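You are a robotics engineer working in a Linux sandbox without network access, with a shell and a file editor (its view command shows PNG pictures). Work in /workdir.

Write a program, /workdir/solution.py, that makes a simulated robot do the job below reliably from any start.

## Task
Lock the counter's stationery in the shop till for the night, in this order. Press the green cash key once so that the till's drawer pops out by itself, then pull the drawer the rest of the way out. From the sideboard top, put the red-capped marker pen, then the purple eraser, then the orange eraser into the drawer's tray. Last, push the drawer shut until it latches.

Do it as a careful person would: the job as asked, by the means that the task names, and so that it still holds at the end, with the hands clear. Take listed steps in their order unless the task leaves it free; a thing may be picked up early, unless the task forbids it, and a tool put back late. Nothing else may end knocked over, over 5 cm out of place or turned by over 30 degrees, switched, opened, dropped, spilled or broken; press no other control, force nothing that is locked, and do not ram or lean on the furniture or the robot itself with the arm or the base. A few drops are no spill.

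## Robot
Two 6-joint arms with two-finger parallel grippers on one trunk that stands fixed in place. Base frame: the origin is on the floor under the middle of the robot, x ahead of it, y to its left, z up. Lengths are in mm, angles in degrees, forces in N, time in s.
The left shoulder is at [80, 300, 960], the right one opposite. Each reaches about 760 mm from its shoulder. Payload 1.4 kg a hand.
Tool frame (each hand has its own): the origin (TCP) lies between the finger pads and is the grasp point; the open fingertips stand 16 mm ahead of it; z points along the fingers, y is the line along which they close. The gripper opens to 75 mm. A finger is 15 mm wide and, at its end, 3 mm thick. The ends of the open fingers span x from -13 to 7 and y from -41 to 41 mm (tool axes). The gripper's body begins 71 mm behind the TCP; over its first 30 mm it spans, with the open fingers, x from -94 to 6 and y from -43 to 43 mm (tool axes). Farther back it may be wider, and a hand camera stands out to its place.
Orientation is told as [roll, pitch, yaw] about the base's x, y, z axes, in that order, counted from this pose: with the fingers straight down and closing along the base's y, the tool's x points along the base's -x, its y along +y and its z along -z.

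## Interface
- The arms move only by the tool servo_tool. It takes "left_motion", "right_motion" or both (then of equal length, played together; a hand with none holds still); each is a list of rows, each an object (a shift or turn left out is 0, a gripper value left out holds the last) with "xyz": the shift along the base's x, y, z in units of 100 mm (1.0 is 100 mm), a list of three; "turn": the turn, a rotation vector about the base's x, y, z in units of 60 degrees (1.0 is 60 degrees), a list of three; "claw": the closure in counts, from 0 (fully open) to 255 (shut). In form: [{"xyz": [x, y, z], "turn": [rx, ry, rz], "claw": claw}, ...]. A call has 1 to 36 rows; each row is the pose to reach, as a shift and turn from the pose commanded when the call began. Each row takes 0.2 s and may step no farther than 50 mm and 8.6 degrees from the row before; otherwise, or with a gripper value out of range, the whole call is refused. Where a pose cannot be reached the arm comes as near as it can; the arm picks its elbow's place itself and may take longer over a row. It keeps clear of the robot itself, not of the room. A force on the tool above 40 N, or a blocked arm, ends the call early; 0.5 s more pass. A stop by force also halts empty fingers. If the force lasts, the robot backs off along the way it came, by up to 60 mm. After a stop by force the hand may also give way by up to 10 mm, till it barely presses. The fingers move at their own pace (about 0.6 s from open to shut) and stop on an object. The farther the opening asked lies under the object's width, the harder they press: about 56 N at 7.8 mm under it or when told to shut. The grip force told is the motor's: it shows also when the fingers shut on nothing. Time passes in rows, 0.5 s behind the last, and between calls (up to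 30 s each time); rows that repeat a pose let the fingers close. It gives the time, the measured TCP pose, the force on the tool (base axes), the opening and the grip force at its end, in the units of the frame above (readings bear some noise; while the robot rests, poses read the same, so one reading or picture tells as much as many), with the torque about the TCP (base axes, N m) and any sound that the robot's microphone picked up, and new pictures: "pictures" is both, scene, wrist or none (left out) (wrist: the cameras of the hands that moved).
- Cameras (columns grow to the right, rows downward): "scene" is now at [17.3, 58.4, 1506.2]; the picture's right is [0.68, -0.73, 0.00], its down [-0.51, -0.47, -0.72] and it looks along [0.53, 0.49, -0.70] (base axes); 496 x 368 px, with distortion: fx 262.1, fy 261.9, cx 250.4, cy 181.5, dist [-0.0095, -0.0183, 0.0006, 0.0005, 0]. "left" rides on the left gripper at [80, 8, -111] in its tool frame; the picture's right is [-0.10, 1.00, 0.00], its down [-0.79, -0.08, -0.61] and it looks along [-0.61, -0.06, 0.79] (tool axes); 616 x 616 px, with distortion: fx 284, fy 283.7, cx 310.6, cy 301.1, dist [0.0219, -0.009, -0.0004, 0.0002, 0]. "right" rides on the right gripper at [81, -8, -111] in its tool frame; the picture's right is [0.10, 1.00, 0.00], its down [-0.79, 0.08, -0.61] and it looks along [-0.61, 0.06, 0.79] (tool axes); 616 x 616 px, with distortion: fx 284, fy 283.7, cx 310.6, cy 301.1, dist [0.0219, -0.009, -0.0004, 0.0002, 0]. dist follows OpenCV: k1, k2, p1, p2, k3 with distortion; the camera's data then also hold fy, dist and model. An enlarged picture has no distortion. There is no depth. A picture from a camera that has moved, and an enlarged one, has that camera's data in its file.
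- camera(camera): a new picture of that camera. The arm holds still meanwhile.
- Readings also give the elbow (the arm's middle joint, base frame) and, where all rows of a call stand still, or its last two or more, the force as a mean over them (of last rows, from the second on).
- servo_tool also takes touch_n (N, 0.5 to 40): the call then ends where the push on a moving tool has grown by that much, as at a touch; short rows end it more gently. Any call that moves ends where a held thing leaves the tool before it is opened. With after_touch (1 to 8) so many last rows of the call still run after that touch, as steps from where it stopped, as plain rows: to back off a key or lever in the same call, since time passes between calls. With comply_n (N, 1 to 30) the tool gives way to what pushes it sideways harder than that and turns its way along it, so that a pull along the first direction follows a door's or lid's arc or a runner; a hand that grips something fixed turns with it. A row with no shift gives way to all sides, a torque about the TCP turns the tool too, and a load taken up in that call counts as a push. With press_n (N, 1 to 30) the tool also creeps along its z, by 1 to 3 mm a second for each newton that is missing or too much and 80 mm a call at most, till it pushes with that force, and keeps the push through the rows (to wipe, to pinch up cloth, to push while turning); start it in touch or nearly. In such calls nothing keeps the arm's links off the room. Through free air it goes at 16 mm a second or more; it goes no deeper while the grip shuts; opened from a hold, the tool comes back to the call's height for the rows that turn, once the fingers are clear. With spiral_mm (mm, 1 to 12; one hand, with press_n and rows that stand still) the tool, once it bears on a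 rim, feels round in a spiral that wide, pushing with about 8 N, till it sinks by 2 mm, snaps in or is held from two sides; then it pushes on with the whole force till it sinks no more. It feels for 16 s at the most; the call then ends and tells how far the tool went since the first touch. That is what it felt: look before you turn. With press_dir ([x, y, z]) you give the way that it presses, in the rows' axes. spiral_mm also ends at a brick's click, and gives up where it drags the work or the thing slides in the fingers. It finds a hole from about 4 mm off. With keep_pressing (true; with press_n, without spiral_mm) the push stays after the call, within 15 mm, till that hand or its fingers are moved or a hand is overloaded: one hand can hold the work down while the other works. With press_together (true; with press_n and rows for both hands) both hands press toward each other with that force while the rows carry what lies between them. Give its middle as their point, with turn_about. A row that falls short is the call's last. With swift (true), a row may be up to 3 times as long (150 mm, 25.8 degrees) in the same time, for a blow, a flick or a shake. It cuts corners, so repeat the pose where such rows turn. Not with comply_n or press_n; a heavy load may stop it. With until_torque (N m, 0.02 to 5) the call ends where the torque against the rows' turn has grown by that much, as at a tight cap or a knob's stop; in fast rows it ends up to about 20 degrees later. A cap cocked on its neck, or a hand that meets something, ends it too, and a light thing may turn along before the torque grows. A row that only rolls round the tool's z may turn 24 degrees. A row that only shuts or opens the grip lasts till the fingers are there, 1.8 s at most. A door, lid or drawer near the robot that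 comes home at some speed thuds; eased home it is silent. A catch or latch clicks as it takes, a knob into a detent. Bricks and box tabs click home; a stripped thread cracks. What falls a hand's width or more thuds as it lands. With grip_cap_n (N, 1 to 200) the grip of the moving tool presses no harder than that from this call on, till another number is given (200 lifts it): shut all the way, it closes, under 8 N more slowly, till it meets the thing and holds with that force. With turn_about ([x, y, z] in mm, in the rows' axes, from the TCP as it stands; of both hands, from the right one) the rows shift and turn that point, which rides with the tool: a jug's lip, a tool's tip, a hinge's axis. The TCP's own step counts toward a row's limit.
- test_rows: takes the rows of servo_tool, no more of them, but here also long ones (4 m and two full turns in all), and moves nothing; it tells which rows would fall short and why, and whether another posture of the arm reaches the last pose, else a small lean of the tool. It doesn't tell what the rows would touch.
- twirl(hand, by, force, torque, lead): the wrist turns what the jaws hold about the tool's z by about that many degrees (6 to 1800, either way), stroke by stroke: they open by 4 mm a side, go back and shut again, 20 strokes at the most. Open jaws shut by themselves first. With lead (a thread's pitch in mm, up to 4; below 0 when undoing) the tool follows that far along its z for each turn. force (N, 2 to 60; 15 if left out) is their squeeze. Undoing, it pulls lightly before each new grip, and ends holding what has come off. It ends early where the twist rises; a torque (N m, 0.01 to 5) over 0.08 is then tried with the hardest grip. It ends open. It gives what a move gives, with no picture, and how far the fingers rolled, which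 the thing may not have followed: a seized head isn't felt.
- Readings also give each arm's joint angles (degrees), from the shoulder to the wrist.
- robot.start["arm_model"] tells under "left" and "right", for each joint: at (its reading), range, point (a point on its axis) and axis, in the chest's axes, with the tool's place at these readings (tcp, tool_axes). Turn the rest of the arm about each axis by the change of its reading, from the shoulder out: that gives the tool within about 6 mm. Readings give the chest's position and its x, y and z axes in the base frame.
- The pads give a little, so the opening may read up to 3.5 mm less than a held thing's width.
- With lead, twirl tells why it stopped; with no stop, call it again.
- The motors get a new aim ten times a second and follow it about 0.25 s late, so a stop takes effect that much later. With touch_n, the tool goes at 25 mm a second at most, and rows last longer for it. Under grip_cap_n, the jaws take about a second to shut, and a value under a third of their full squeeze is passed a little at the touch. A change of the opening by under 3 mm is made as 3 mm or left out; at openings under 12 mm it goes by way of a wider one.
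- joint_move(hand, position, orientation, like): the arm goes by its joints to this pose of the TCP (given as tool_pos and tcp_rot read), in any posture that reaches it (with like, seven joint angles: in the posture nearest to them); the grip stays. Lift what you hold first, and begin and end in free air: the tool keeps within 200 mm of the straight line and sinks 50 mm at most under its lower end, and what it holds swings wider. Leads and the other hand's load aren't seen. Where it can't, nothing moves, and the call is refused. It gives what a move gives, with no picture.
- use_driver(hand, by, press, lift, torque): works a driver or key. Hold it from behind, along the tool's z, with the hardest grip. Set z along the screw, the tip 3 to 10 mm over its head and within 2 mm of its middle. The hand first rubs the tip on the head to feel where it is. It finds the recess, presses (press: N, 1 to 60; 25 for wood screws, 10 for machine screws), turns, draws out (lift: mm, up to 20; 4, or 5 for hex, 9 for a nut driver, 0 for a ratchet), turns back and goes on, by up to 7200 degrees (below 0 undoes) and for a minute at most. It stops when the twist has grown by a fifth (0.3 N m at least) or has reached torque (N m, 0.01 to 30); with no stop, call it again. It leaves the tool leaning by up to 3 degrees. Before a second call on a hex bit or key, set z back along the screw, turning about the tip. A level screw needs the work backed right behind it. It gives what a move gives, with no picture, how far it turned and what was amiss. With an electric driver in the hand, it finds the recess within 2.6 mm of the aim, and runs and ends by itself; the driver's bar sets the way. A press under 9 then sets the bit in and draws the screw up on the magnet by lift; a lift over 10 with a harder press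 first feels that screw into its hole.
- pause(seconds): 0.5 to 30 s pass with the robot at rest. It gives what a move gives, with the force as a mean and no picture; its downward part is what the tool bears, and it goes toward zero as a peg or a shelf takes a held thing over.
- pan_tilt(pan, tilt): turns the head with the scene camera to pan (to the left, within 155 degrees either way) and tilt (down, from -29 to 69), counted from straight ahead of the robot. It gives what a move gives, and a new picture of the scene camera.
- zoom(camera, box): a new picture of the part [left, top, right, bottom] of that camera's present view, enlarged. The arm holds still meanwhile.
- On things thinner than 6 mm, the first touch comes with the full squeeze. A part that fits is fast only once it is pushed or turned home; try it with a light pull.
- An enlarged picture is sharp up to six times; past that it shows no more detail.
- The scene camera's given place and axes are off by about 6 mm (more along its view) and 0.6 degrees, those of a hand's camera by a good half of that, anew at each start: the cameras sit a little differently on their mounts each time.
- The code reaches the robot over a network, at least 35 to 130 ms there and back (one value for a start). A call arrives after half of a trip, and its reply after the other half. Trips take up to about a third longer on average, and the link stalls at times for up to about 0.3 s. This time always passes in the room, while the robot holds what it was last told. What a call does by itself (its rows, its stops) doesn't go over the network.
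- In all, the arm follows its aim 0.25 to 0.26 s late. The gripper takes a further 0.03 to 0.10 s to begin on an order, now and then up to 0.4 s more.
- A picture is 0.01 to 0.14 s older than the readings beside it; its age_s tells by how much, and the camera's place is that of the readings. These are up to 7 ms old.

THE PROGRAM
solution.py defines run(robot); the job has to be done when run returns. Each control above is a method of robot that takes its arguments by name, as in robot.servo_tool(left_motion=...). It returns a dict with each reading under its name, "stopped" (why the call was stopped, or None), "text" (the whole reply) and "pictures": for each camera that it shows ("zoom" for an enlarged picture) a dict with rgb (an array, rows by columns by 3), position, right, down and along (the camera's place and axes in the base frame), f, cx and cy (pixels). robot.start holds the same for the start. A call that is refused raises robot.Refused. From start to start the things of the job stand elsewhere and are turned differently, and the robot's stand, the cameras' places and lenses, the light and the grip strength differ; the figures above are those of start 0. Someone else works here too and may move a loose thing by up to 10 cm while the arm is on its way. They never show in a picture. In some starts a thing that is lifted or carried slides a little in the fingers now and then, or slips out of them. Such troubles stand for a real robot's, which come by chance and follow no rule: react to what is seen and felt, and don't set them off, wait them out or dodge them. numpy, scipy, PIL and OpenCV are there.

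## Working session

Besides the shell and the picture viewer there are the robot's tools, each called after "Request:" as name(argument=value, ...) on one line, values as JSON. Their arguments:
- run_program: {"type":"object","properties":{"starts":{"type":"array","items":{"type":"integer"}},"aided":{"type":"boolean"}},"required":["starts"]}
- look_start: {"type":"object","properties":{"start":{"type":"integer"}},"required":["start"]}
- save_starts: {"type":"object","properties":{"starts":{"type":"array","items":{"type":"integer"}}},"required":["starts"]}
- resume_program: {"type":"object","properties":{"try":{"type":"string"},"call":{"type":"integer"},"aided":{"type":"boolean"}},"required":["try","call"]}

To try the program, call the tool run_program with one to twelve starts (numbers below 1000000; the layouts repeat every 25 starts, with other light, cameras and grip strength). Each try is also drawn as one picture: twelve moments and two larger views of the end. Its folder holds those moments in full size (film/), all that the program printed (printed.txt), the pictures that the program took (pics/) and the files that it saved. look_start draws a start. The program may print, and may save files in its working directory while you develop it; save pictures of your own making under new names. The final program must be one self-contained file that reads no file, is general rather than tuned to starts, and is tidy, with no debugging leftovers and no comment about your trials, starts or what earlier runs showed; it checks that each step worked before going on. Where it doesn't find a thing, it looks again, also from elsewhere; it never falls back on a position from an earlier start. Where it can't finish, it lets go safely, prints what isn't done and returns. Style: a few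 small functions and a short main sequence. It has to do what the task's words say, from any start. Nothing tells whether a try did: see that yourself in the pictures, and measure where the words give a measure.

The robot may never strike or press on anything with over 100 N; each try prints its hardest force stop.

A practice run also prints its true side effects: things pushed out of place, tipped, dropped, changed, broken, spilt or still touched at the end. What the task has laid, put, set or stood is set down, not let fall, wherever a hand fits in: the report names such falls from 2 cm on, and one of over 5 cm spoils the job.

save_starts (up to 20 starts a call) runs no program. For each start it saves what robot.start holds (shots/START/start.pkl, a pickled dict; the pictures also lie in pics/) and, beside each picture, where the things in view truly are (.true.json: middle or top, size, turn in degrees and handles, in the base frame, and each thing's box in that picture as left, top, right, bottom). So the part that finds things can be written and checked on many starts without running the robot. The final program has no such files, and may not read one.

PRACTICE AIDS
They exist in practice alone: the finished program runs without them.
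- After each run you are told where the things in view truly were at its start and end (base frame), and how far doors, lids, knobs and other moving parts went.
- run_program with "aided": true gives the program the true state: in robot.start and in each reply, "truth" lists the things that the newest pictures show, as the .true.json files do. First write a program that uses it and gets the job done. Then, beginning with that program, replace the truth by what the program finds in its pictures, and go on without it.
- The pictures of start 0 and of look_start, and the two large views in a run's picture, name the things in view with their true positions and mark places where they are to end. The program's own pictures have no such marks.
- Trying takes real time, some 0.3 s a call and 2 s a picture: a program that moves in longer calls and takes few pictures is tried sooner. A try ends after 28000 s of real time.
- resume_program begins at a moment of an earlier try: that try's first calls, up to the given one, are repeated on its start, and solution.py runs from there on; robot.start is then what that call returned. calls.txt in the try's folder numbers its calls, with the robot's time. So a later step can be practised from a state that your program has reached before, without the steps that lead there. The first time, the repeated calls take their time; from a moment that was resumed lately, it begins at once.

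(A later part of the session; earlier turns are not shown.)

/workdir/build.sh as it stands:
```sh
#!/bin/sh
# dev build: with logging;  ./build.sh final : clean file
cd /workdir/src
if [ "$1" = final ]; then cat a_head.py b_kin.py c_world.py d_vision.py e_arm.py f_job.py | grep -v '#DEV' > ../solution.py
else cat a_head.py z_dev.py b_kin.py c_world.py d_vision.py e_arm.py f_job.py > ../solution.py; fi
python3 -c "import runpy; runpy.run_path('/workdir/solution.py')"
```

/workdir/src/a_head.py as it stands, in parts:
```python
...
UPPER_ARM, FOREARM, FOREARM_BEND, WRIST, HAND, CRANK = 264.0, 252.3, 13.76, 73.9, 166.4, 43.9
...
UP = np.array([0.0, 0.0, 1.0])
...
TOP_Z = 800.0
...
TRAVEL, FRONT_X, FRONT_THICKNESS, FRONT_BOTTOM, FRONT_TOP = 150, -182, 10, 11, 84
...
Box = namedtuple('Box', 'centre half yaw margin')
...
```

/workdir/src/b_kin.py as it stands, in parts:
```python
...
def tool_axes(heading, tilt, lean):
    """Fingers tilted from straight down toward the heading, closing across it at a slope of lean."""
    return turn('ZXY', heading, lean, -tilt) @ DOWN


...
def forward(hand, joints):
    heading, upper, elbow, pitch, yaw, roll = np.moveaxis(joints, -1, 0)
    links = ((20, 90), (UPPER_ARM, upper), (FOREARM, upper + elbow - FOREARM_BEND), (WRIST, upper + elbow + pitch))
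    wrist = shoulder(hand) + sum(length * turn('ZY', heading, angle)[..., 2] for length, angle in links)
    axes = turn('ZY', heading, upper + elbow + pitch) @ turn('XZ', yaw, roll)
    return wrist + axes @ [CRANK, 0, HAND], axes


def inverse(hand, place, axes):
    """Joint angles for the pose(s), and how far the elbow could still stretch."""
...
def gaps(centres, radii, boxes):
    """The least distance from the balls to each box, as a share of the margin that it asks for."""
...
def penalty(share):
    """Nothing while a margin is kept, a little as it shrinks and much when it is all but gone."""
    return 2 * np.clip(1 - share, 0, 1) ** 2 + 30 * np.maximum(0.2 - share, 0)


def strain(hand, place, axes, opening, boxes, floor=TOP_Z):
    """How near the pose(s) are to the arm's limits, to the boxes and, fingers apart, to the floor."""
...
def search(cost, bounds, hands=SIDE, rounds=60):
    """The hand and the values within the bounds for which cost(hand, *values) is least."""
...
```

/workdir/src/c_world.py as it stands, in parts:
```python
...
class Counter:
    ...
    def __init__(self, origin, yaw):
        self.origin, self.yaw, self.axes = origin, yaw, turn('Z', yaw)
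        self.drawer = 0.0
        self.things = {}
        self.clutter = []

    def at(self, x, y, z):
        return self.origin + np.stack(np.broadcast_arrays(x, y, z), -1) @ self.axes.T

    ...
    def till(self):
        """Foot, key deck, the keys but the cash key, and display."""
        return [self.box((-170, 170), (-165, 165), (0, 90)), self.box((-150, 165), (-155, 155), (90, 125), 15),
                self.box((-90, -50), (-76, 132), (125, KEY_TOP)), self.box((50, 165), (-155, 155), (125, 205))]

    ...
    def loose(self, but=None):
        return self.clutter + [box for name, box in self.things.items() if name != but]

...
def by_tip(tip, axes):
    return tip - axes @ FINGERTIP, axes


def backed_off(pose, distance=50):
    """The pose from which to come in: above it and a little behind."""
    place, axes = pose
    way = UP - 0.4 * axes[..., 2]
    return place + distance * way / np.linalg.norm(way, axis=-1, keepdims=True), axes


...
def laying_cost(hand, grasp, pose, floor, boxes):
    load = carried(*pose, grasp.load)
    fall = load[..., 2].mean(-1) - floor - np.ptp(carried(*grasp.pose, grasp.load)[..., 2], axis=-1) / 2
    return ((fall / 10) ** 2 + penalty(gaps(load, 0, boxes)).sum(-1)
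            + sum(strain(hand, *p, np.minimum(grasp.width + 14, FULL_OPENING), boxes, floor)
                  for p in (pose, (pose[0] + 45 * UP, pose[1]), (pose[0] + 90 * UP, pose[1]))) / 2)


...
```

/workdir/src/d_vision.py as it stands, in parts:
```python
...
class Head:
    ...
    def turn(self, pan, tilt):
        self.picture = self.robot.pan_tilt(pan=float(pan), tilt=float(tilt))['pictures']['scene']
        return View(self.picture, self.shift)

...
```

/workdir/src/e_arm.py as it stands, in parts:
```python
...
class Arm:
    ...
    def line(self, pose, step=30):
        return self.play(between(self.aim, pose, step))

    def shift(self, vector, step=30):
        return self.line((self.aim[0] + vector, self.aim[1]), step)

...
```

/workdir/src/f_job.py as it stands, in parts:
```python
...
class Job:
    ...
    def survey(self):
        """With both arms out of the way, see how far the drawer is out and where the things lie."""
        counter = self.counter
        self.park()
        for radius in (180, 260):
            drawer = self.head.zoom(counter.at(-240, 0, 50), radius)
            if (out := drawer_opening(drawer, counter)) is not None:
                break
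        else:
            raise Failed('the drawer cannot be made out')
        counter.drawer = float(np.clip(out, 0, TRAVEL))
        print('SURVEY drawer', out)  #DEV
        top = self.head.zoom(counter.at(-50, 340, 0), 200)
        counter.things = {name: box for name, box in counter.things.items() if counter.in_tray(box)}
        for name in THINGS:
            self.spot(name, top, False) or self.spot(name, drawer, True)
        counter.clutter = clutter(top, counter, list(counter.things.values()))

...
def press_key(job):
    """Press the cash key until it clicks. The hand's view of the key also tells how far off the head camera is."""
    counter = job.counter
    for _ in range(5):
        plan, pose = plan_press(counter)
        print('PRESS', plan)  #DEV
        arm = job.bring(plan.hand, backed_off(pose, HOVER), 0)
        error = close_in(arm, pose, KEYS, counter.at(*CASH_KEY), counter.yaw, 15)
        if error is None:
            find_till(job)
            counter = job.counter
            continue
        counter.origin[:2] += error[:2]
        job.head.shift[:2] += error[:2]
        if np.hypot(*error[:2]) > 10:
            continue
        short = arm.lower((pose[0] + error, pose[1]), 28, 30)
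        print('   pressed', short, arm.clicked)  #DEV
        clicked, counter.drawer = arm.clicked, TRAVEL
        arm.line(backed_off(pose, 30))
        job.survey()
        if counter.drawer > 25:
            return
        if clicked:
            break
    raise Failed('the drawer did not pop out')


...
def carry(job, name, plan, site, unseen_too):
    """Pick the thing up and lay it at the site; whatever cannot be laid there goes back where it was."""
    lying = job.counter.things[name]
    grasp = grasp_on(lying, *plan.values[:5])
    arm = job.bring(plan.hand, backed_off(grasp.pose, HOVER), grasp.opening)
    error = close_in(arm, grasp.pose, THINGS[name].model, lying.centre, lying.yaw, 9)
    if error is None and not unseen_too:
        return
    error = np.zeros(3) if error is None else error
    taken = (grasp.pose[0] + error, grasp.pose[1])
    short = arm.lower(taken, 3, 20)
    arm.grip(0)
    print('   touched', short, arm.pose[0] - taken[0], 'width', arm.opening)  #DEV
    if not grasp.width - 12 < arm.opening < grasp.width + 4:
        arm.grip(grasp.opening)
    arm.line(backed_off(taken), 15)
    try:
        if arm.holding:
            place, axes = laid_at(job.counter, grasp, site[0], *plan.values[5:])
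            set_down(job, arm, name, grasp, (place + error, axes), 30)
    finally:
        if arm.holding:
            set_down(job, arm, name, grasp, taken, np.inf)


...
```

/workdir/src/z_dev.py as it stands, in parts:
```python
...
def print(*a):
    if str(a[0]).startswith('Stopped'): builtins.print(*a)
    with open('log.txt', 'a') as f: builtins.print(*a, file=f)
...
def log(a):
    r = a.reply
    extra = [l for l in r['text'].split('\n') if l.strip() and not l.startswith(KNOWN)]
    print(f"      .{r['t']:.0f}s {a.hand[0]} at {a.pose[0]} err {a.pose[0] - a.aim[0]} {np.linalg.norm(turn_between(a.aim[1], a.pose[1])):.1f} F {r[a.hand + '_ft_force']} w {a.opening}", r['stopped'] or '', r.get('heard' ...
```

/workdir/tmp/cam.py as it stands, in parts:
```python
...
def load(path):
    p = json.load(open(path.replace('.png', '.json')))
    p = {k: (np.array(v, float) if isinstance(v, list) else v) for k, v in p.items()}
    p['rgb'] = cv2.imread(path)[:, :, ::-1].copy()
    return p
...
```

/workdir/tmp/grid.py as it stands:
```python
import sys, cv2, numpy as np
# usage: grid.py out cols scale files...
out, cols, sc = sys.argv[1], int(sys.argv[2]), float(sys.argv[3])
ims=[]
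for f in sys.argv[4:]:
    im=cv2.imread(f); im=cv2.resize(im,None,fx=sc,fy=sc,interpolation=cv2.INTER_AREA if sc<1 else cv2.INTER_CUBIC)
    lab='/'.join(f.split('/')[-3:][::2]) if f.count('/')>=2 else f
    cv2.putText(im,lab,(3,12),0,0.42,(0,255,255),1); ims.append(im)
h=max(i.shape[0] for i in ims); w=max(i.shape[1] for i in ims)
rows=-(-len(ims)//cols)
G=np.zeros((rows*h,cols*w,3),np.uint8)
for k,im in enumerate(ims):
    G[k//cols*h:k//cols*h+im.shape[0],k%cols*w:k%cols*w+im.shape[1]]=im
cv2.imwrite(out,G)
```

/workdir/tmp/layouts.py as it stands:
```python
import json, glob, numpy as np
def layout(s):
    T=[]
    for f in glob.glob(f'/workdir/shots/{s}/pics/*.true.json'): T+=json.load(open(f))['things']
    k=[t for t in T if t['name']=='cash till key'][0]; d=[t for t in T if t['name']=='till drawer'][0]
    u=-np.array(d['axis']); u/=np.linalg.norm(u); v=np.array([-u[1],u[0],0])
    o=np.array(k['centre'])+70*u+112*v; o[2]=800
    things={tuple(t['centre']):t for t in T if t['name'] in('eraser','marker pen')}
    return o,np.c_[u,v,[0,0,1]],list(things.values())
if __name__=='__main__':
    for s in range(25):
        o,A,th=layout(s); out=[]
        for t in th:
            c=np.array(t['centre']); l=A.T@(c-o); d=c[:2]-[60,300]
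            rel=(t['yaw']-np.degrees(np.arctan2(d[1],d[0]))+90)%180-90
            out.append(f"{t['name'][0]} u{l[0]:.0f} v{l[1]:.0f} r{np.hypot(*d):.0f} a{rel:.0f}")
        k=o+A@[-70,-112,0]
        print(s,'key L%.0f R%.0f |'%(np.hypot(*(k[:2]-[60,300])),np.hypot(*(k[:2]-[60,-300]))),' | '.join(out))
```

View /workdir/tmp/g.png

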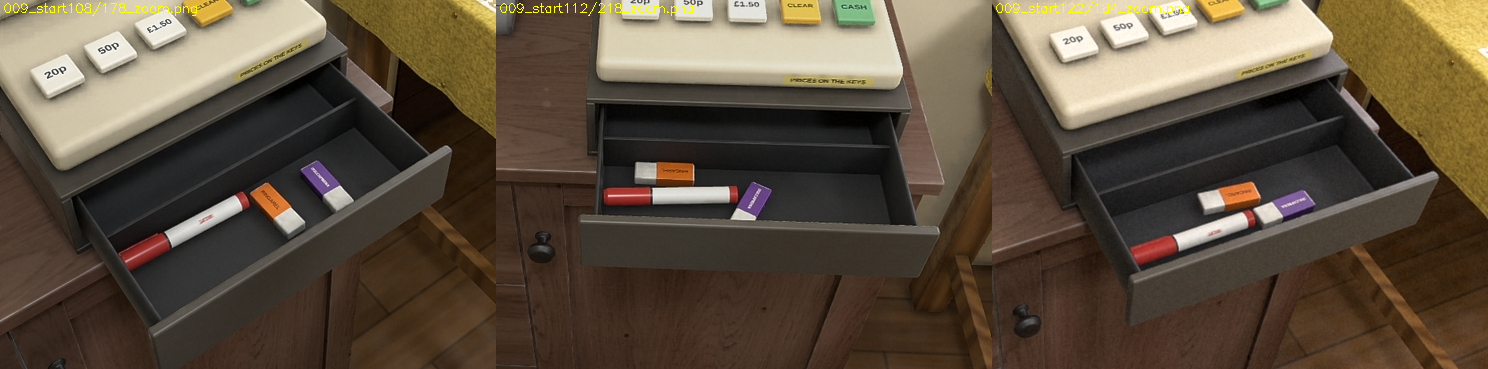

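```bash
cd /workdir; python3 - <<'E'
import re
def sub(f,a,b):
    s=open(f).read(); assert s.count(a)==1,(f,a,s.count(a)); open(f,'w').write(s.replace(a,b))
sub('src/c_world.py',"penalty(gaps(load, 0, boxes)).sum(-1)\n","penalty(gaps(load, 0, boxes) / 1.7).sum(-1)\n")
sub('src/f_job.py',"(place + error, axes), 30)","(place + error / 2, axes), 30)")
sub('src/f_job.py',"""        arm.line(backed_off(pose, 30))
""","""        arm.shift(-5 * UP)
        arm.line(backed_off(pose, 30))
""")
sub('src/f_job.py',"""        counter.drawer = float(np.clip(out, 0, TRAVEL))
""","""        if counter.seen_shut is None:
            counter.seen_shut = out if abs(out) < 15 else 0
        counter.drawer = float(np.clip(out - counter.seen_shut, 0, TRAVEL))
""")
sub('src/c_world.py',"        self.drawer = 0.0\n","        self.drawer, self.seen_shut = 0.0, None\n")
E
cat tmp/plantest.py; cat > tmp/summ.py <<'E'
import sys,re,glob
def nums(s): return [float(x) for x in re.findall(r'-?\d+\.?\d*(?:e-?\d+)?',s.replace('float64',''))]
for d in sys.argv[1:]:
    L=open(d+'/log.txt').read().split('\n'); out=[d.split('/')[-1]]; cur=None; pend=None; t=0
    for l in L:
        s=l.strip()
        if l.startswith('      .'):
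            t=s.split('s')[0][1:]
            s=re.sub(r"(left|right) joints allow.*","",s)
            m=re.search(r' w [\d.]+ (.*)',s); x=m.group(1).strip() if m else ''
            if x and x!='click': out[-1]+=f' <<{t}s {x[:60]}>>'
        elif s.startswith('PRESS'): v=nums(s); out.append(f' key c{v[0]:.1f}') if not out[-1].startswith(' key') else out.__setitem__(-1,out[-1]+f' | c{v[0]:.1f}')
        elif s.startswith(('PULL','PUSH')): out[-1]+=f' {s[:4]}' if s.startswith('PULL') else '\n PUSH'
        elif s.startswith('pressed'): out[-1]+=f' pr{nums(s)[0]:.0f}{s[-5:].strip()[0]}'
        elif s.startswith('pushed'): out[-1]+=f' {nums(s)[0]:.0f}{s[-5:].strip()[0]}'
        elif s.startswith('gripped'): out[-1]+=f' w{nums(s)[0]:.0f}'
        elif s.startswith('SURVEY'): out[-1]+=f' D{nums(s)[0]:.0f}'
        elif s.startswith('CARRY'):
            v=nums(s); name=' '.join(s.split()[1:3]); pend=(name,v[6],v[7]); h=re.search("hand='(.)",s).group(1)
            out.append(f' {name.split()[0][:3]} {h} c{v[0]:.1f} h{v[1]:.0f}>{v[8]:.0f} t{v[2]:.0f}>{v[9]:.0f}')
        elif s.startswith('detour'): out[-1]+=f' det{nums(s)[0]:.1f}'
        elif s.startswith('LOOK'): out[-1]+=' LOOK'
        elif s.startswith('close_in'):
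            v=nums(s)
            if 'None' in s: out[-1]+=f' NONE{v[0]:.0f}'
            elif v[0]==40: out[-1]+=f' e({v[1]:.0f},{v[2]:.0f},{v[3]:.0f})s{v[5]:.1f}'
        elif s.startswith('touched'): v=nums(s); out[-1]+=f' t{v[0]:.0f} w{v[4]:.0f}'
        elif s.startswith('laid'): out[-1]+=f' L{nums(s)[0]:.0f}'
        elif s.startswith('travel'):
            v=nums(s)
            if v[-1]>0.1: out[-1]+=f' tr!{v[-1]}'
        elif s.startswith('seen') and pend and pend[0] in s:
            v=nums(s); out[-1]+=f' d({v[0]-pend[1]:.0f},{v[1]-pend[2]:.0f})z{v[2]:.0f} s{v[4]:.1f}'; pend=None
        elif s.startswith('Stopped'): out.append(s)
    print(out[0]+f' {t}s'+'\n'.join(out[1:]))
E
python3 tmp/summ.py runs/009_*; ./build.sh
```

```text
import sys,time; sys.path.insert(0,'/workdir/tmp')
exec(''.join(open(f'/workdir/src/{n}.py').read() for n in('a_head','b_kin','c_world')))
from layouts import layout
np.set_printoptions(suppress=True,precision=0,linewidth=200)
def world(s):
    o,A,th=layout(s); c=Counter(o,np.degrees(np.arctan2(A[1,0],A[0,0])))
    c.clutter=[c.box((16,184),(265,515),(0,95)),c.box((-10,16),(378,402),(20,52),12),c.box((-132,-108),(348,372),(0,2),4)]
    k=1
    for t in th:
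        if t['name']=='eraser': T=list(THINGS)[k]; k+=1
        else: T='marker pen'
        c.things[T]=Box(np.array(t['centre']),np.array(THINGS[T].size)/2,t['yaw'],10)
    return c
if __name__=='__main__':
  q=np.array([20,30,70,40,25,60.]); print(inverse('left',*forward('left',q)))
  for s in map(int,sys.argv[2:]) if sys.argv[2:] else range(25):
    c=world(s); t0=time.time()
    if sys.argv[1]=='till':
        a,pa=plan_press(c); c.drawer=102; b,_=plan_pull(c,40); c.drawer=150; d,_=plan_push(c)
        print(s,*[f'| {p.hand[0]} {p.cost:.1f} {p.values}' for p in(a,b,d)],inverse(a.hand,*pa)[1].round(),f'{time.time()-t0:.1f}s')
    else:
        c.drawer=150
        for T in THINGS:
            if T not in c.things: continue
            t0=time.time(); p=plan_carry(c,T,tray_site(c)); g=grasp_on(c.things[T],*p.values[:5]); v=p.values.copy(); v[3]*=10
            print(s,T[:3],p.hand[0],f'{p.cost:.1f} take {taking_cost(p.hand,c.things[T],g,c.everything(T)):.1f} w{g.width:.0f} skew {wrap(v[0]-c.things[T].yaw,90):.0f}',v,f'{time.time()-t0:.1f}s')
            c.things[T]=Box(c.at(*p.values[5:7],TRAY_FLOOR+THINGS[T].size[2]/2),np.array(THINGS[T].size)/2,p.values[7]+90*(g.width>50),10)
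009_start108 D6 230s key c0.6 e(-24,12,5)s1.0 | c0.5 e(2,-1,8)s1.0 pr-2T D111 PULL w16 D159
 mar r c2.1 h-13>88 t47>47 e(12,13,20)s0.9 <<74s right hand out of reach, approached as far as the arm can: r>> t-5 w16 L-22 D158 d(33,15)z25 s0.8
 pur r c0.3 h98>-1 t7>10 e(12,4,6)s0.9 t-4 w21 L8 D158 d(5,4)z22 s0.9
 ora r c7.0 h9>-3 t47>38 det7.3 e(12,4,7)s0.7 t8 w21 L2 D158 d(1,1)z22 s0.9
 PUSH <<210s left hand out of reach, approached as far as the arm can: ro>> -3T D5
009_start112 D-3 275s key c0.8 e(1,-15,-4)s0.9 | c0.8 e(-1,1,-3)s0.9 pr6T D98 PULL w16 D145
 mar l c1.1 h54>-81 t46>46 e(2,19,2)s0.9 t-2 w16 L50 L1 <<113s left hand out of reach, approached as far as the arm can: ro>> D136 d(118,314)z9 s0.9
 mar l c1.2 h51>-86 t45>46 e(5,19,-3)s0.8 t2 w15 L13 D135 d(8,22)z25 s0.9
 pur l c2.0 h14>-23 t40>43 e(10,12,-2)s0.6 t2 w21 L11 D135 d(-0,12)z22 s0.9
 ora l c7.9 h-3>-46 t49>36 det10.2 e(11,10,0)s0.8 t1 w61 L15 D130 d(38,4)z22 s0.9
 PUSH 3T D-3
009_start122 D-4 230s key c3.1 e(11,8,-7)s0.8 | c4.3 e(3,1,-7)s0.8 pr1T D97 PULL w16 D144
 mar l c0.3 h98>-44 t24>24 e(-16,-3,2)s0.9 t-3 w16 L-4 D144 d(-6,6)z25 s0.8
 pur l c0.9 h-64>-45 t41>45 e(-8,-8,-5)s0.6 t-0 w21 L2 D144 d(-5,3)z22 s0.8
 ora l c5.7 h-48>25 t46>44 det4.1 e(-7,-2,-5)s0.9 t-2 w61 tr!0.23 L2 D141 d(14,-10)z22 s0.8
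 PUSH 3T D-4
```

```bash
cd /workdir; grep -h 'out of reach' runs/009_*/log.txt | cut -c1-260; cat > tmp/t.py <<'E'
exec(''.join(open(f'/workdir/src/{n}.py').read() for n in('a_head','b_kin','c_world')))
np.set_printoptions(suppress=True,precision=1)
ax=tool_axes(53.7,45.6,-3.5)
for p in ([633,250.4,956.9],[638.6,257.1,917.9],[625.2,223.4,899.1]): print(inverse('left',np.array(p),ax))
ax=tool_axes(-12.8,47,9.8)
print(inverse('right',np.array([548,88,885.]),ax))
E
python3 tmp/t.py; grep -B2 -A4 'out of reach' runs/009_start108/log.txt | cut -c1-110
```

```text
      .74s r at [568.7 100.3 853.4] err [-3.5  0.2  8. ] 0.7 F [-2.3, -1.4, 1.3] w 61.9   right hand out of reach, approached as far as the arm can: row 1 (row 1: the arm is stretched; short by 5.0 mm and 0.0 degrees) right joints allow a turn about the tool's
      .210s l at [ 304.7 -202.9  900. ] err [-0.3 -1.8 23.7] 0.7 F [0.0, -0.3, 2.8] w 0.0   left hand out of reach, approached as far as the arm can: row 4 (row 4: the arm would meet the robot's body; short by 16.0 mm and 0.0 degrees) left joints allow a turn 
      .113s l at [634.4 255.5 951.1] err [ 1.4  5.1 -5.8] 0.5 F [-4.6, 1.5, 0.4] w 29.7   left hand out of reach, approached as far as the arm can: row 2 (row 2: the arm can't take that pose from this posture; short by 11.0 mm and 0.0 degrees) left joints allo
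(array([-12.7,  66. ,  13.8,  75.2, -39.6, -58.7]), np.float64(-3.692106361588344))
(array([-11.8,  60.4,  33.8,  60.1, -39.2, -57.7]), np.float64(7.893209819779997))
(array([-15.7,  58.5,  41.3,  57.5, -40.8, -62.4]), np.float64(14.865205976831191))
(array([44.3, 62.2, 40.4, 41. , 33.5, 50.1]), np.float64(13.90889377316347))
   close_in 40 (array([12.3, 12.9, 20.3]), np.float64(-1.7), np.float64(0.92))
      .74s r at [567.7  99.3 850.8] err [-2.8 -0.5  1.4] 0.3 F [-6.9, -5.1, 0.9] w 61.9   right joints allow a
      .74s r at [568.7 100.3 853.4] err [-3.5  0.2  8. ] 0.7 F [-2.3, -1.4, 1.3] w 61.9   right hand out of re
      .75s r at [568.7 100.4 851.6] err [-4.6  0.7 10.2] 0.5 F [-1.9, -1.8, 0.8] w 61.9   right joints allow a
      .76s r at [571.1 100.7 851.2] err [-3.3  1.3 13.8] 1.0 F [-0.2, 0.8, 2.1] w 61.9   right joints allow a 
      .77s r at [569.7  98.7 833.9] err [-4.4 -0.1  0.5] 0.4 F [6.3, 7.3, 0.7] w 61.9   right joints allow a t
      .78s r at [569.3  98.5 833.4] err [-5.3 -1.   4. ] 0.5 F [4.5, 5.7, 2.4] w 61.9   right joints allow a t
--
      .205s l at [ 513.   293.7 1004.2] err [-4.   1.4 -0.4] 0.9 F [-5.8, 3.4, -2.2] w 0.0   left joints allow
      .209s l at [ 305.2 -198.7  936.8] err [0.2 2.4 2.5] 0.6 F [0.3, 2.5, 1.5] w 0.0   left joints allow a tu
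      .210s l at [ 304.7 -202.9  900. ] err [-0.3 -1.8 23.7] 0.7 F [0.0, -0.3, 2.8] w 0.0   left hand out of r
      .213s l at [ 459.2 -205.7  896. ] err [-10.8  -0.2  19.7] 1.1 F [-8.8, 13.2, -0.9] w 0.0   left joints a
      .214s l at [ 462.7 -205.6  896.6] err [-11.3  -0.2  22.8] 1.1 F [-5.5, 5.0, 1.7] w 0.0   left joints all
      .214s l at [ 468. -206.  896.] err [-10.   -0.7  24.7] 0.9 F [-9.6, 11.5, 1.5] w 0.0   left joints allow
      .215s l at [ 472.1 -206.1  896. ] err [-9.9 -1.  27.2] 0.7 F [-8.0, 7.3, 2.8] w 0.0   left joints allow 
```

```bash
cd /workdir; cat tmp/vis.py | head -40; python3 tmp/grid.py tmp/g.png 2 1.5 runs/009_start112/pics/000_scene.png runs/009_start112/pics/008_scene.png; cat runs/009_start112/pics/000_scene.json; python3 - <<'E'
import pickle
s=pickle.load(open('/workdir/shots/0/start.pkl','rb')); print([k for k in s]); print(s['arm_model']['left'] if 'arm_model' in s else '')
E
```

```text
import sys,time,glob,re; sys.path.insert(0,'/workdir/tmp')
exec(''.join(open(f'/workdir/src/{n}.py').read() for n in('a_head','b_kin','c_world','d_vision')))
from layouts import layout
from cam import load
np.set_printoptions(suppress=True,precision=1,linewidth=200)
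def truth(s):
    o,A,th=layout(s%25); return Counter(o,np.degrees(np.arctan2(A[1,0],A[0,0]))),th
def draw(view,p,items):
    im=cv2.undistort(p['rgb'],view.lens,np.array(p.get('dist',np.zeros(5)),float))[...,::-1].copy()
    for pts in items: cv2.polylines(im,[cv2.convexHull(np.int32(16*view.pixels(pts)))],True,(0,255,0),1,cv2.LINE_AA,4)
    return im
def boxpts(b): return carried(b.centre,turn('Z',b.yaw),corners(2*b.half))
def size_of(m): return np.ptp(np.vstack([p for _,p in m]),axis=0)
{"position": [27.1, -2.3, 1488.2], "right": [-0.032, -0.9995, 0.0], "down": [-0.8387, 0.0269, -0.5439], "along": [0.5436, -0.0174, -0.8392], "f": 229.6, "cx": 250.4, "cy": 181.5, "fy": 229.4, "dist": [-0.0095, -0.0183, 0.0006, 0.0005, 0], "model": "radial", "age_s": 0.045}['stopped', 'text', 't', 'left_tool_pos', 'left_tcp_rot', 'left_ft_force', 'left_torque', 'left_gripper_width', 'left_grasp_force', 'left_joint angles', 'left_elbow', 'right_tool_pos', 'right_tcp_rot', 'right_ft_force', 'right_torque', 'right_gripper_width', 'right_grasp_force', 'right_joint angles', 'right_elbow', 'chest position', 'chest axes', 'head pan, tilt', 'pictures', 'arm_model']
{'at': [0.22, 7.93, 0.0, 118.34, 53.68, 90.28, -0.28], 'range': [[-148.0, 173.0], [-88.0, 118.0], [0.0, 0.0], [2.0, 175.0], [-88.0, 88.0], [2.0, 178.0], [-118.0, 118.0]], 'point': [[60.0, 300.0, -40.9], [80.0, 299.9, 0.0], [80.0, 299.9, 0.0], [116.4, 299.8, 261.5], [349.4, 298.9, 164.9], [389.0, 298.7, 91.0], [349.5, 299.1, 55.6]], 'axis': [[0.0, 0.0, -1.0], [0.0038, 1.0, 0.0], [0.0, 0.0, 0.0], [0.0038, 1.0, 0.0], [0.0038, 1.0, 0.0], [1.0, -0.0038, 0.0009], [-0.0009, -0.0048, 1.0]], 'slides': [False, False, False, False, False, False, False], 'tcp': [305.6, 300.1, -75.4], 'tool_axes': [[-1.0, 0.0087, -0.0009], [0.0087, 1.0, 0.0048],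 [0.0009, 0.0048, -1.0]]}
```

View /workdir/tmp/g.png

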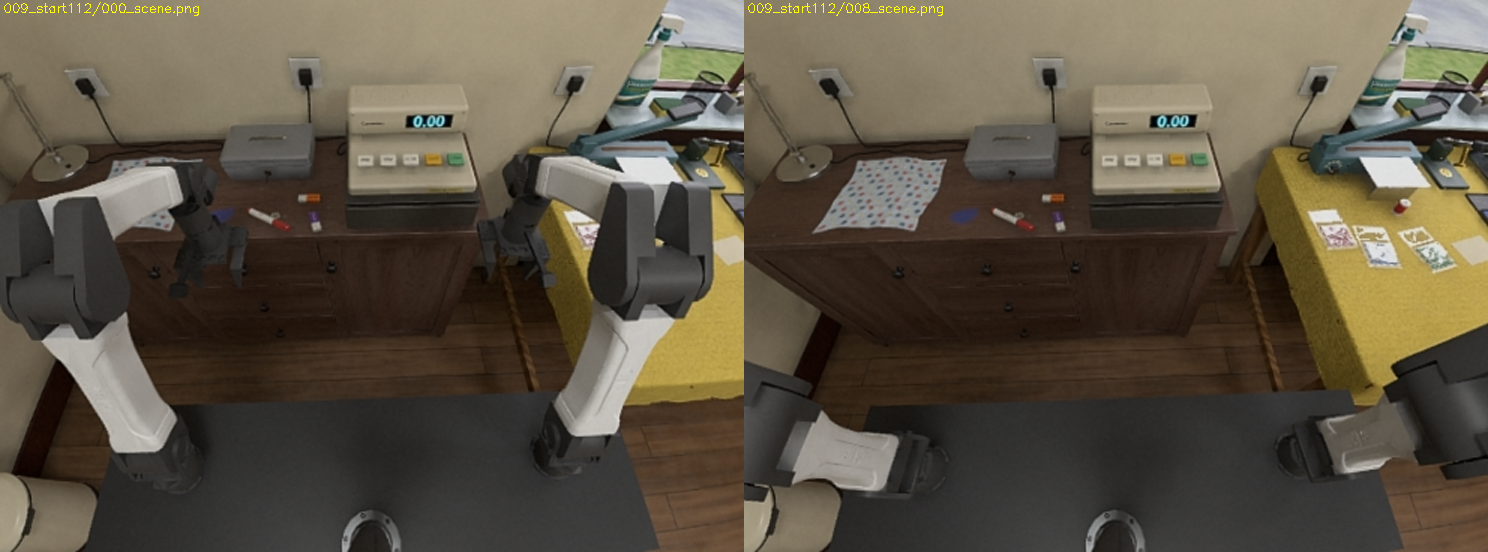

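```bash
cd /workdir; cat > tmp/ed.py <<'E'
def sub(f,a,b):
    f='/workdir/src/'+f+'.py'; s=open(f).read(); assert s.count(a)==1,(f,a,s.count(a)); open(f,'w').write(s.replace(a,b))
E
python3 - <<'E'
import sys; sys.path.insert(0,'/workdir/tmp')
from ed import sub
sub('a_head',"PARKED =","LONGEST_SPAN = UPPER_ARM + FOREARM - 8\nPARKED =")
sub('a_head',"Plan = namedtuple('Plan', 'cost hand values')\n","Plan = namedtuple('Plan', 'cost hand values')\nROBOT_PLATE = Box(np.array([0.0, 0.0, 860.0]), np.array([175.0, 420.0, 45.0]), 0, 30)\n")
sub('b_kin',"""    elbow = np.arccos(np.clip((span ** 2 - UPPER_ARM ** 2 - FOREARM ** 2) / (2 * UPPER_ARM * FOREARM), -1, 1))
""","""    elbow = np.arccos((np.clip(span, 50, LONGEST_SPAN) ** 2 - UPPER_ARM ** 2 - FOREARM ** 2) / (2 * UPPER_ARM * FOREARM))
""")
sub('b_kin',"UPPER_ARM + FOREARM - span","LONGEST_SPAN - span")
sub('b_kin',"penalty(stretch / 25)","penalty(stretch / 20)")
sub('b_kin',"gaps(centres, radii, boxes)).sum(-1))","gaps(centres, radii, boxes + [ROBOT_PLATE])).sum(-1))")
sub('e_arm',"part = poses[first:first + 20]","part = [forward(self.hand, inverse(self.hand, *pose)[0]) for pose in poses[first:first + 20]]")
sub('e_arm',"boxes + [Box(","boxes + [ROBOT_PLATE, Box(")
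E
./build.sh
python3 tmp/plantest.py till | cut -c1-150
```

```text
(array([20., 30., 70., 40., 25., 60.]), np.float64(52.909424736025585))
0 | l 0.7 [ 1. 45.  0. -0. -0.] | l 0.0 [ 0. -1. 10. -0.] | l 0.2 [-0. -0. 57.] 32.0 2.1s
1 | l 1.2 [ 11.  56. -58.   0.  -1.] | l 0.0 [ 6. -1. 13.  0.] | l 0.2 [-0.  0. 57.] 24.0 1.9s
2 | r 0.6 [ 2. 44. -0. -0. -0.] | r 0.0 [ 0.  1. 10.  0.] | l 0.6 [46. -6. 58.] 32.0 2.0s
3 | l 1.2 [ 11.  56. -58.   0.  -1.] | l 0.0 [ 6. -1. 13.  0.] | l 0.2 [-0.  0. 57.] 24.0 2.0s
4 | r 0.7 [11. 46.  0. -0. -0.] | r 0.0 [-1.  1. 12. -0.] | r 0.3 [ 0. -0. 57.] 31.0 2.1s
5 | r 0.8 [ 6. 54.  0. -0. -0.] | r 0.1 [-4.  0. 18. -1.] | r 0.2 [ 0.  0. 57.] 27.0 2.0s
6 | l 1.3 [  8.  60. -60.  -0.  -1.] | l 0.0 [13. -0. 18.  0.] | r 0.2 [ 7. -0. 58.] 22.0 2.1s
7 | r 0.5 [ 7. 36. -0. -0. -0.] | r 0.0 [-0.  0. 10.  0.] | l 7.5 [ -0. -35.  65.] 36.0 2.0s
8 | r 0.5 [-13.  38.   0.  -0.   0.] | r 0.0 [-0.  1. 10. -0.] | r 2.2 [-110.   19.   58.] 36.0 1.9s
9 | r 0.6 [ 2. 44. -0. -0. -0.] | r 0.0 [ 0.  1. 10.  0.] | l 0.6 [46. -6. 58.] 32.0 2.3s
10 | l 0.7 [-6. 47.  0.  0. -0.] | l 0.0 [ 0. -0. 10.  0.] | r 0.2 [-3.  0. 57.] 31.0 1.9s
11 | l 1.3 [  8.  60. -60.  -0.  -1.] | l 0.0 [13. -0. 18.  0.] | r 0.2 [ 7. -0. 58.] 22.0 2.3s
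12 | r 0.8 [ 6. 54.  0. -0. -0.] | r 0.1 [-4.  0. 18. -1.] | r 0.2 [ 0.  0. 57.] 27.0 2.0s
13 | r 0.5 [-3. 35. -0. -0.  0.] | r 0.0 [-0. -1. 10. -0.] | l 7.5 [  1. -35.  65.] 37.0 1.9s
14 | r 0.8 [ 6. 54.  0. -0. -0.] | r 0.1 [-4.  0. 18. -1.] | r 0.2 [ 0.  0. 57.] 27.0 2.0s
15 | l 1.2 [ 11.  56. -58.   0.  -1.] | l 0.0 [ 6. -1. 13.  0.] | l 0.2 [-0.  0. 57.] 24.0 2.1s
16 | r 0.5 [ 7. 36. -0. -0. -0.] | r 0.0 [-0.  0. 10.  0.] | l 7.5 [ -0. -35.  65.] 36.0 1.9s
17 | r 0.6 [ 2. 44. -0. -0. -0.] | r 0.0 [ 0.  1. 10.  0.] | l 0.6 [46. -6. 58.] 32.0 2.1s
18 | r 0.8 [20. 51.  0. -0. -0.] | l 0.0 [ 4. -1. 15.  0.] | l 0.3 [ 0. -0. 57.] 28.0 2.0s
19 | l 0.7 [ 1. 45.  0. -0. -0.] | l 0.0 [ 0. -1. 10. -0.] | l 0.2 [-0. -0. 57.] 32.0 1.7s
20 | l 0.7 [ 1. 45.  0. -0. -0.] | l 0.0 [ 0. -1. 10. -0.] | l 0.2 [-0. -0. 57.] 32.0 1.8s
21 | r 0.7 [11. 46.  0. -0. -0.] | r 0.0 [-1.  1. 12. -0.] | r 0.3 [ 0. -0. 57.] 31.0 2.3s
22 | l 5.6 [ -0.  74. -46.  -9.  -2.] | l 0.3 [30. -1. 28.  0.] | l 0.3 [37. -3. 58.] 4.0 2.2s
23 | r 0.5 [-3. 35. -0. -0.  0.] | r 0.0 [-0. -1. 10. -0.] | l 7.5 [  1. -35.  65.] 37.0 2.2s
24 | l 0.7 [ 1. 45.  0. -0. -0.] | l 0.0 [ 0. -1. 10. -0.] | l 0.2 [-0. -0. 57.] 32.0 2.0s
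```

```bash
cd /workdir; python3 - <<'E'
import sys; sys.path.insert(0,'/workdir/tmp')
from ed import sub
sub('c_world',"""    def pose(out, y, swivel, tilt):
        return by_tip(counter.at(FRONT_X - out, y, 55), tool_axes(counter.yaw + swivel, tilt, 0))

    def cost(hand, y, swivel, tilt):
        return (sum(strain(hand, *pose(out, y, swivel, tilt), 0, counter.till()[1:] + counter.loose(), TOP_Z - 20)
                    for out in (counter.drawer + 40, -25))
                + (y / 120) ** 2 + (swivel / 25) ** 2 + ((tilt - 55) / 10) ** 2)

    plan = search(cost, [(-110, 110), (-35, 35), (48, 65)])
""","""    boxes = counter.till()[1:] + counter.loose()

    def pose(out, y, swivel, tilt, roll):
        return by_tip(counter.at(FRONT_X - out, y, 50), tool_axes(counter.yaw + swivel, tilt, 0) @ turn('Z', roll))

    def cost(hand, y, swivel, tilt, roll):
        return (sum(strain(hand, *pose(out, y, swivel, tilt, roll), 0, boxes, TOP_Z - 20) for out in (counter.drawer + 40, -25))
                + (y / 120) ** 2 + (swivel / 25) ** 2 + ((tilt - 55 + abs(roll) / 6) / 10) ** 2 + (roll / 120) ** 2)

    plan = search(cost, [(-110, 110), (-35, 35), (35, 65), (-100, 100)])
""")
E
./build.sh; python3 tmp/plantest.py till 2 7 8 13 16 22 23 0| cut -c1-150
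```

```text
(array([20., 30., 70., 40., 25., 60.]), np.float64(52.909424736025585))
2 | r 0.6 [ 2. 44. -0. -0. -0.] | r 0.0 [ 0.  1. 10.  0.] | r 0.4 [  9.   3.  43. -74.] 32.0 2.0s
7 | r 0.5 [ 7. 36. -0. -0. -0.] | r 0.0 [-0.  0. 10.  0.] | r 0.4 [ -0.   4.  44. -71.] 36.0 2.0s
8 | r 0.5 [-13.  38.   0.  -0.   0.] | r 0.0 [-0.  1. 10. -0.] | r 1.4 [-91.   6.  38.  91.] 36.0 1.9s
13 | r 0.5 [-3. 35. -0. -0.  0.] | r 0.0 [-0. -1. 10. -0.] | r 0.8 [ 57.  -2.  41. -83.] 37.0 2.1s
16 | r 0.5 [ 7. 36. -0. -0. -0.] | r 0.0 [-0.  0. 10.  0.] | r 0.4 [ -0.   4.  44. -71.] 36.0 2.0s
22 | l 5.6 [ -0.  74. -46.  -9.  -2.] | l 0.3 [30. -1. 28.  0.] | l 0.3 [35. -2. 57. -4.] 4.0 2.2s
23 | r 0.5 [-3. 35. -0. -0.  0.] | r 0.0 [-0. -1. 10. -0.] | r 0.8 [ 57.  -2.  41. -83.] 37.0 2.1s
0 | l 0.7 [ 1. 45.  0. -0. -0.] | l 0.0 [ 0. -1. 10. -0.] | l 0.1 [-0.  0. 57.  0.] 32.0 1.9s
```

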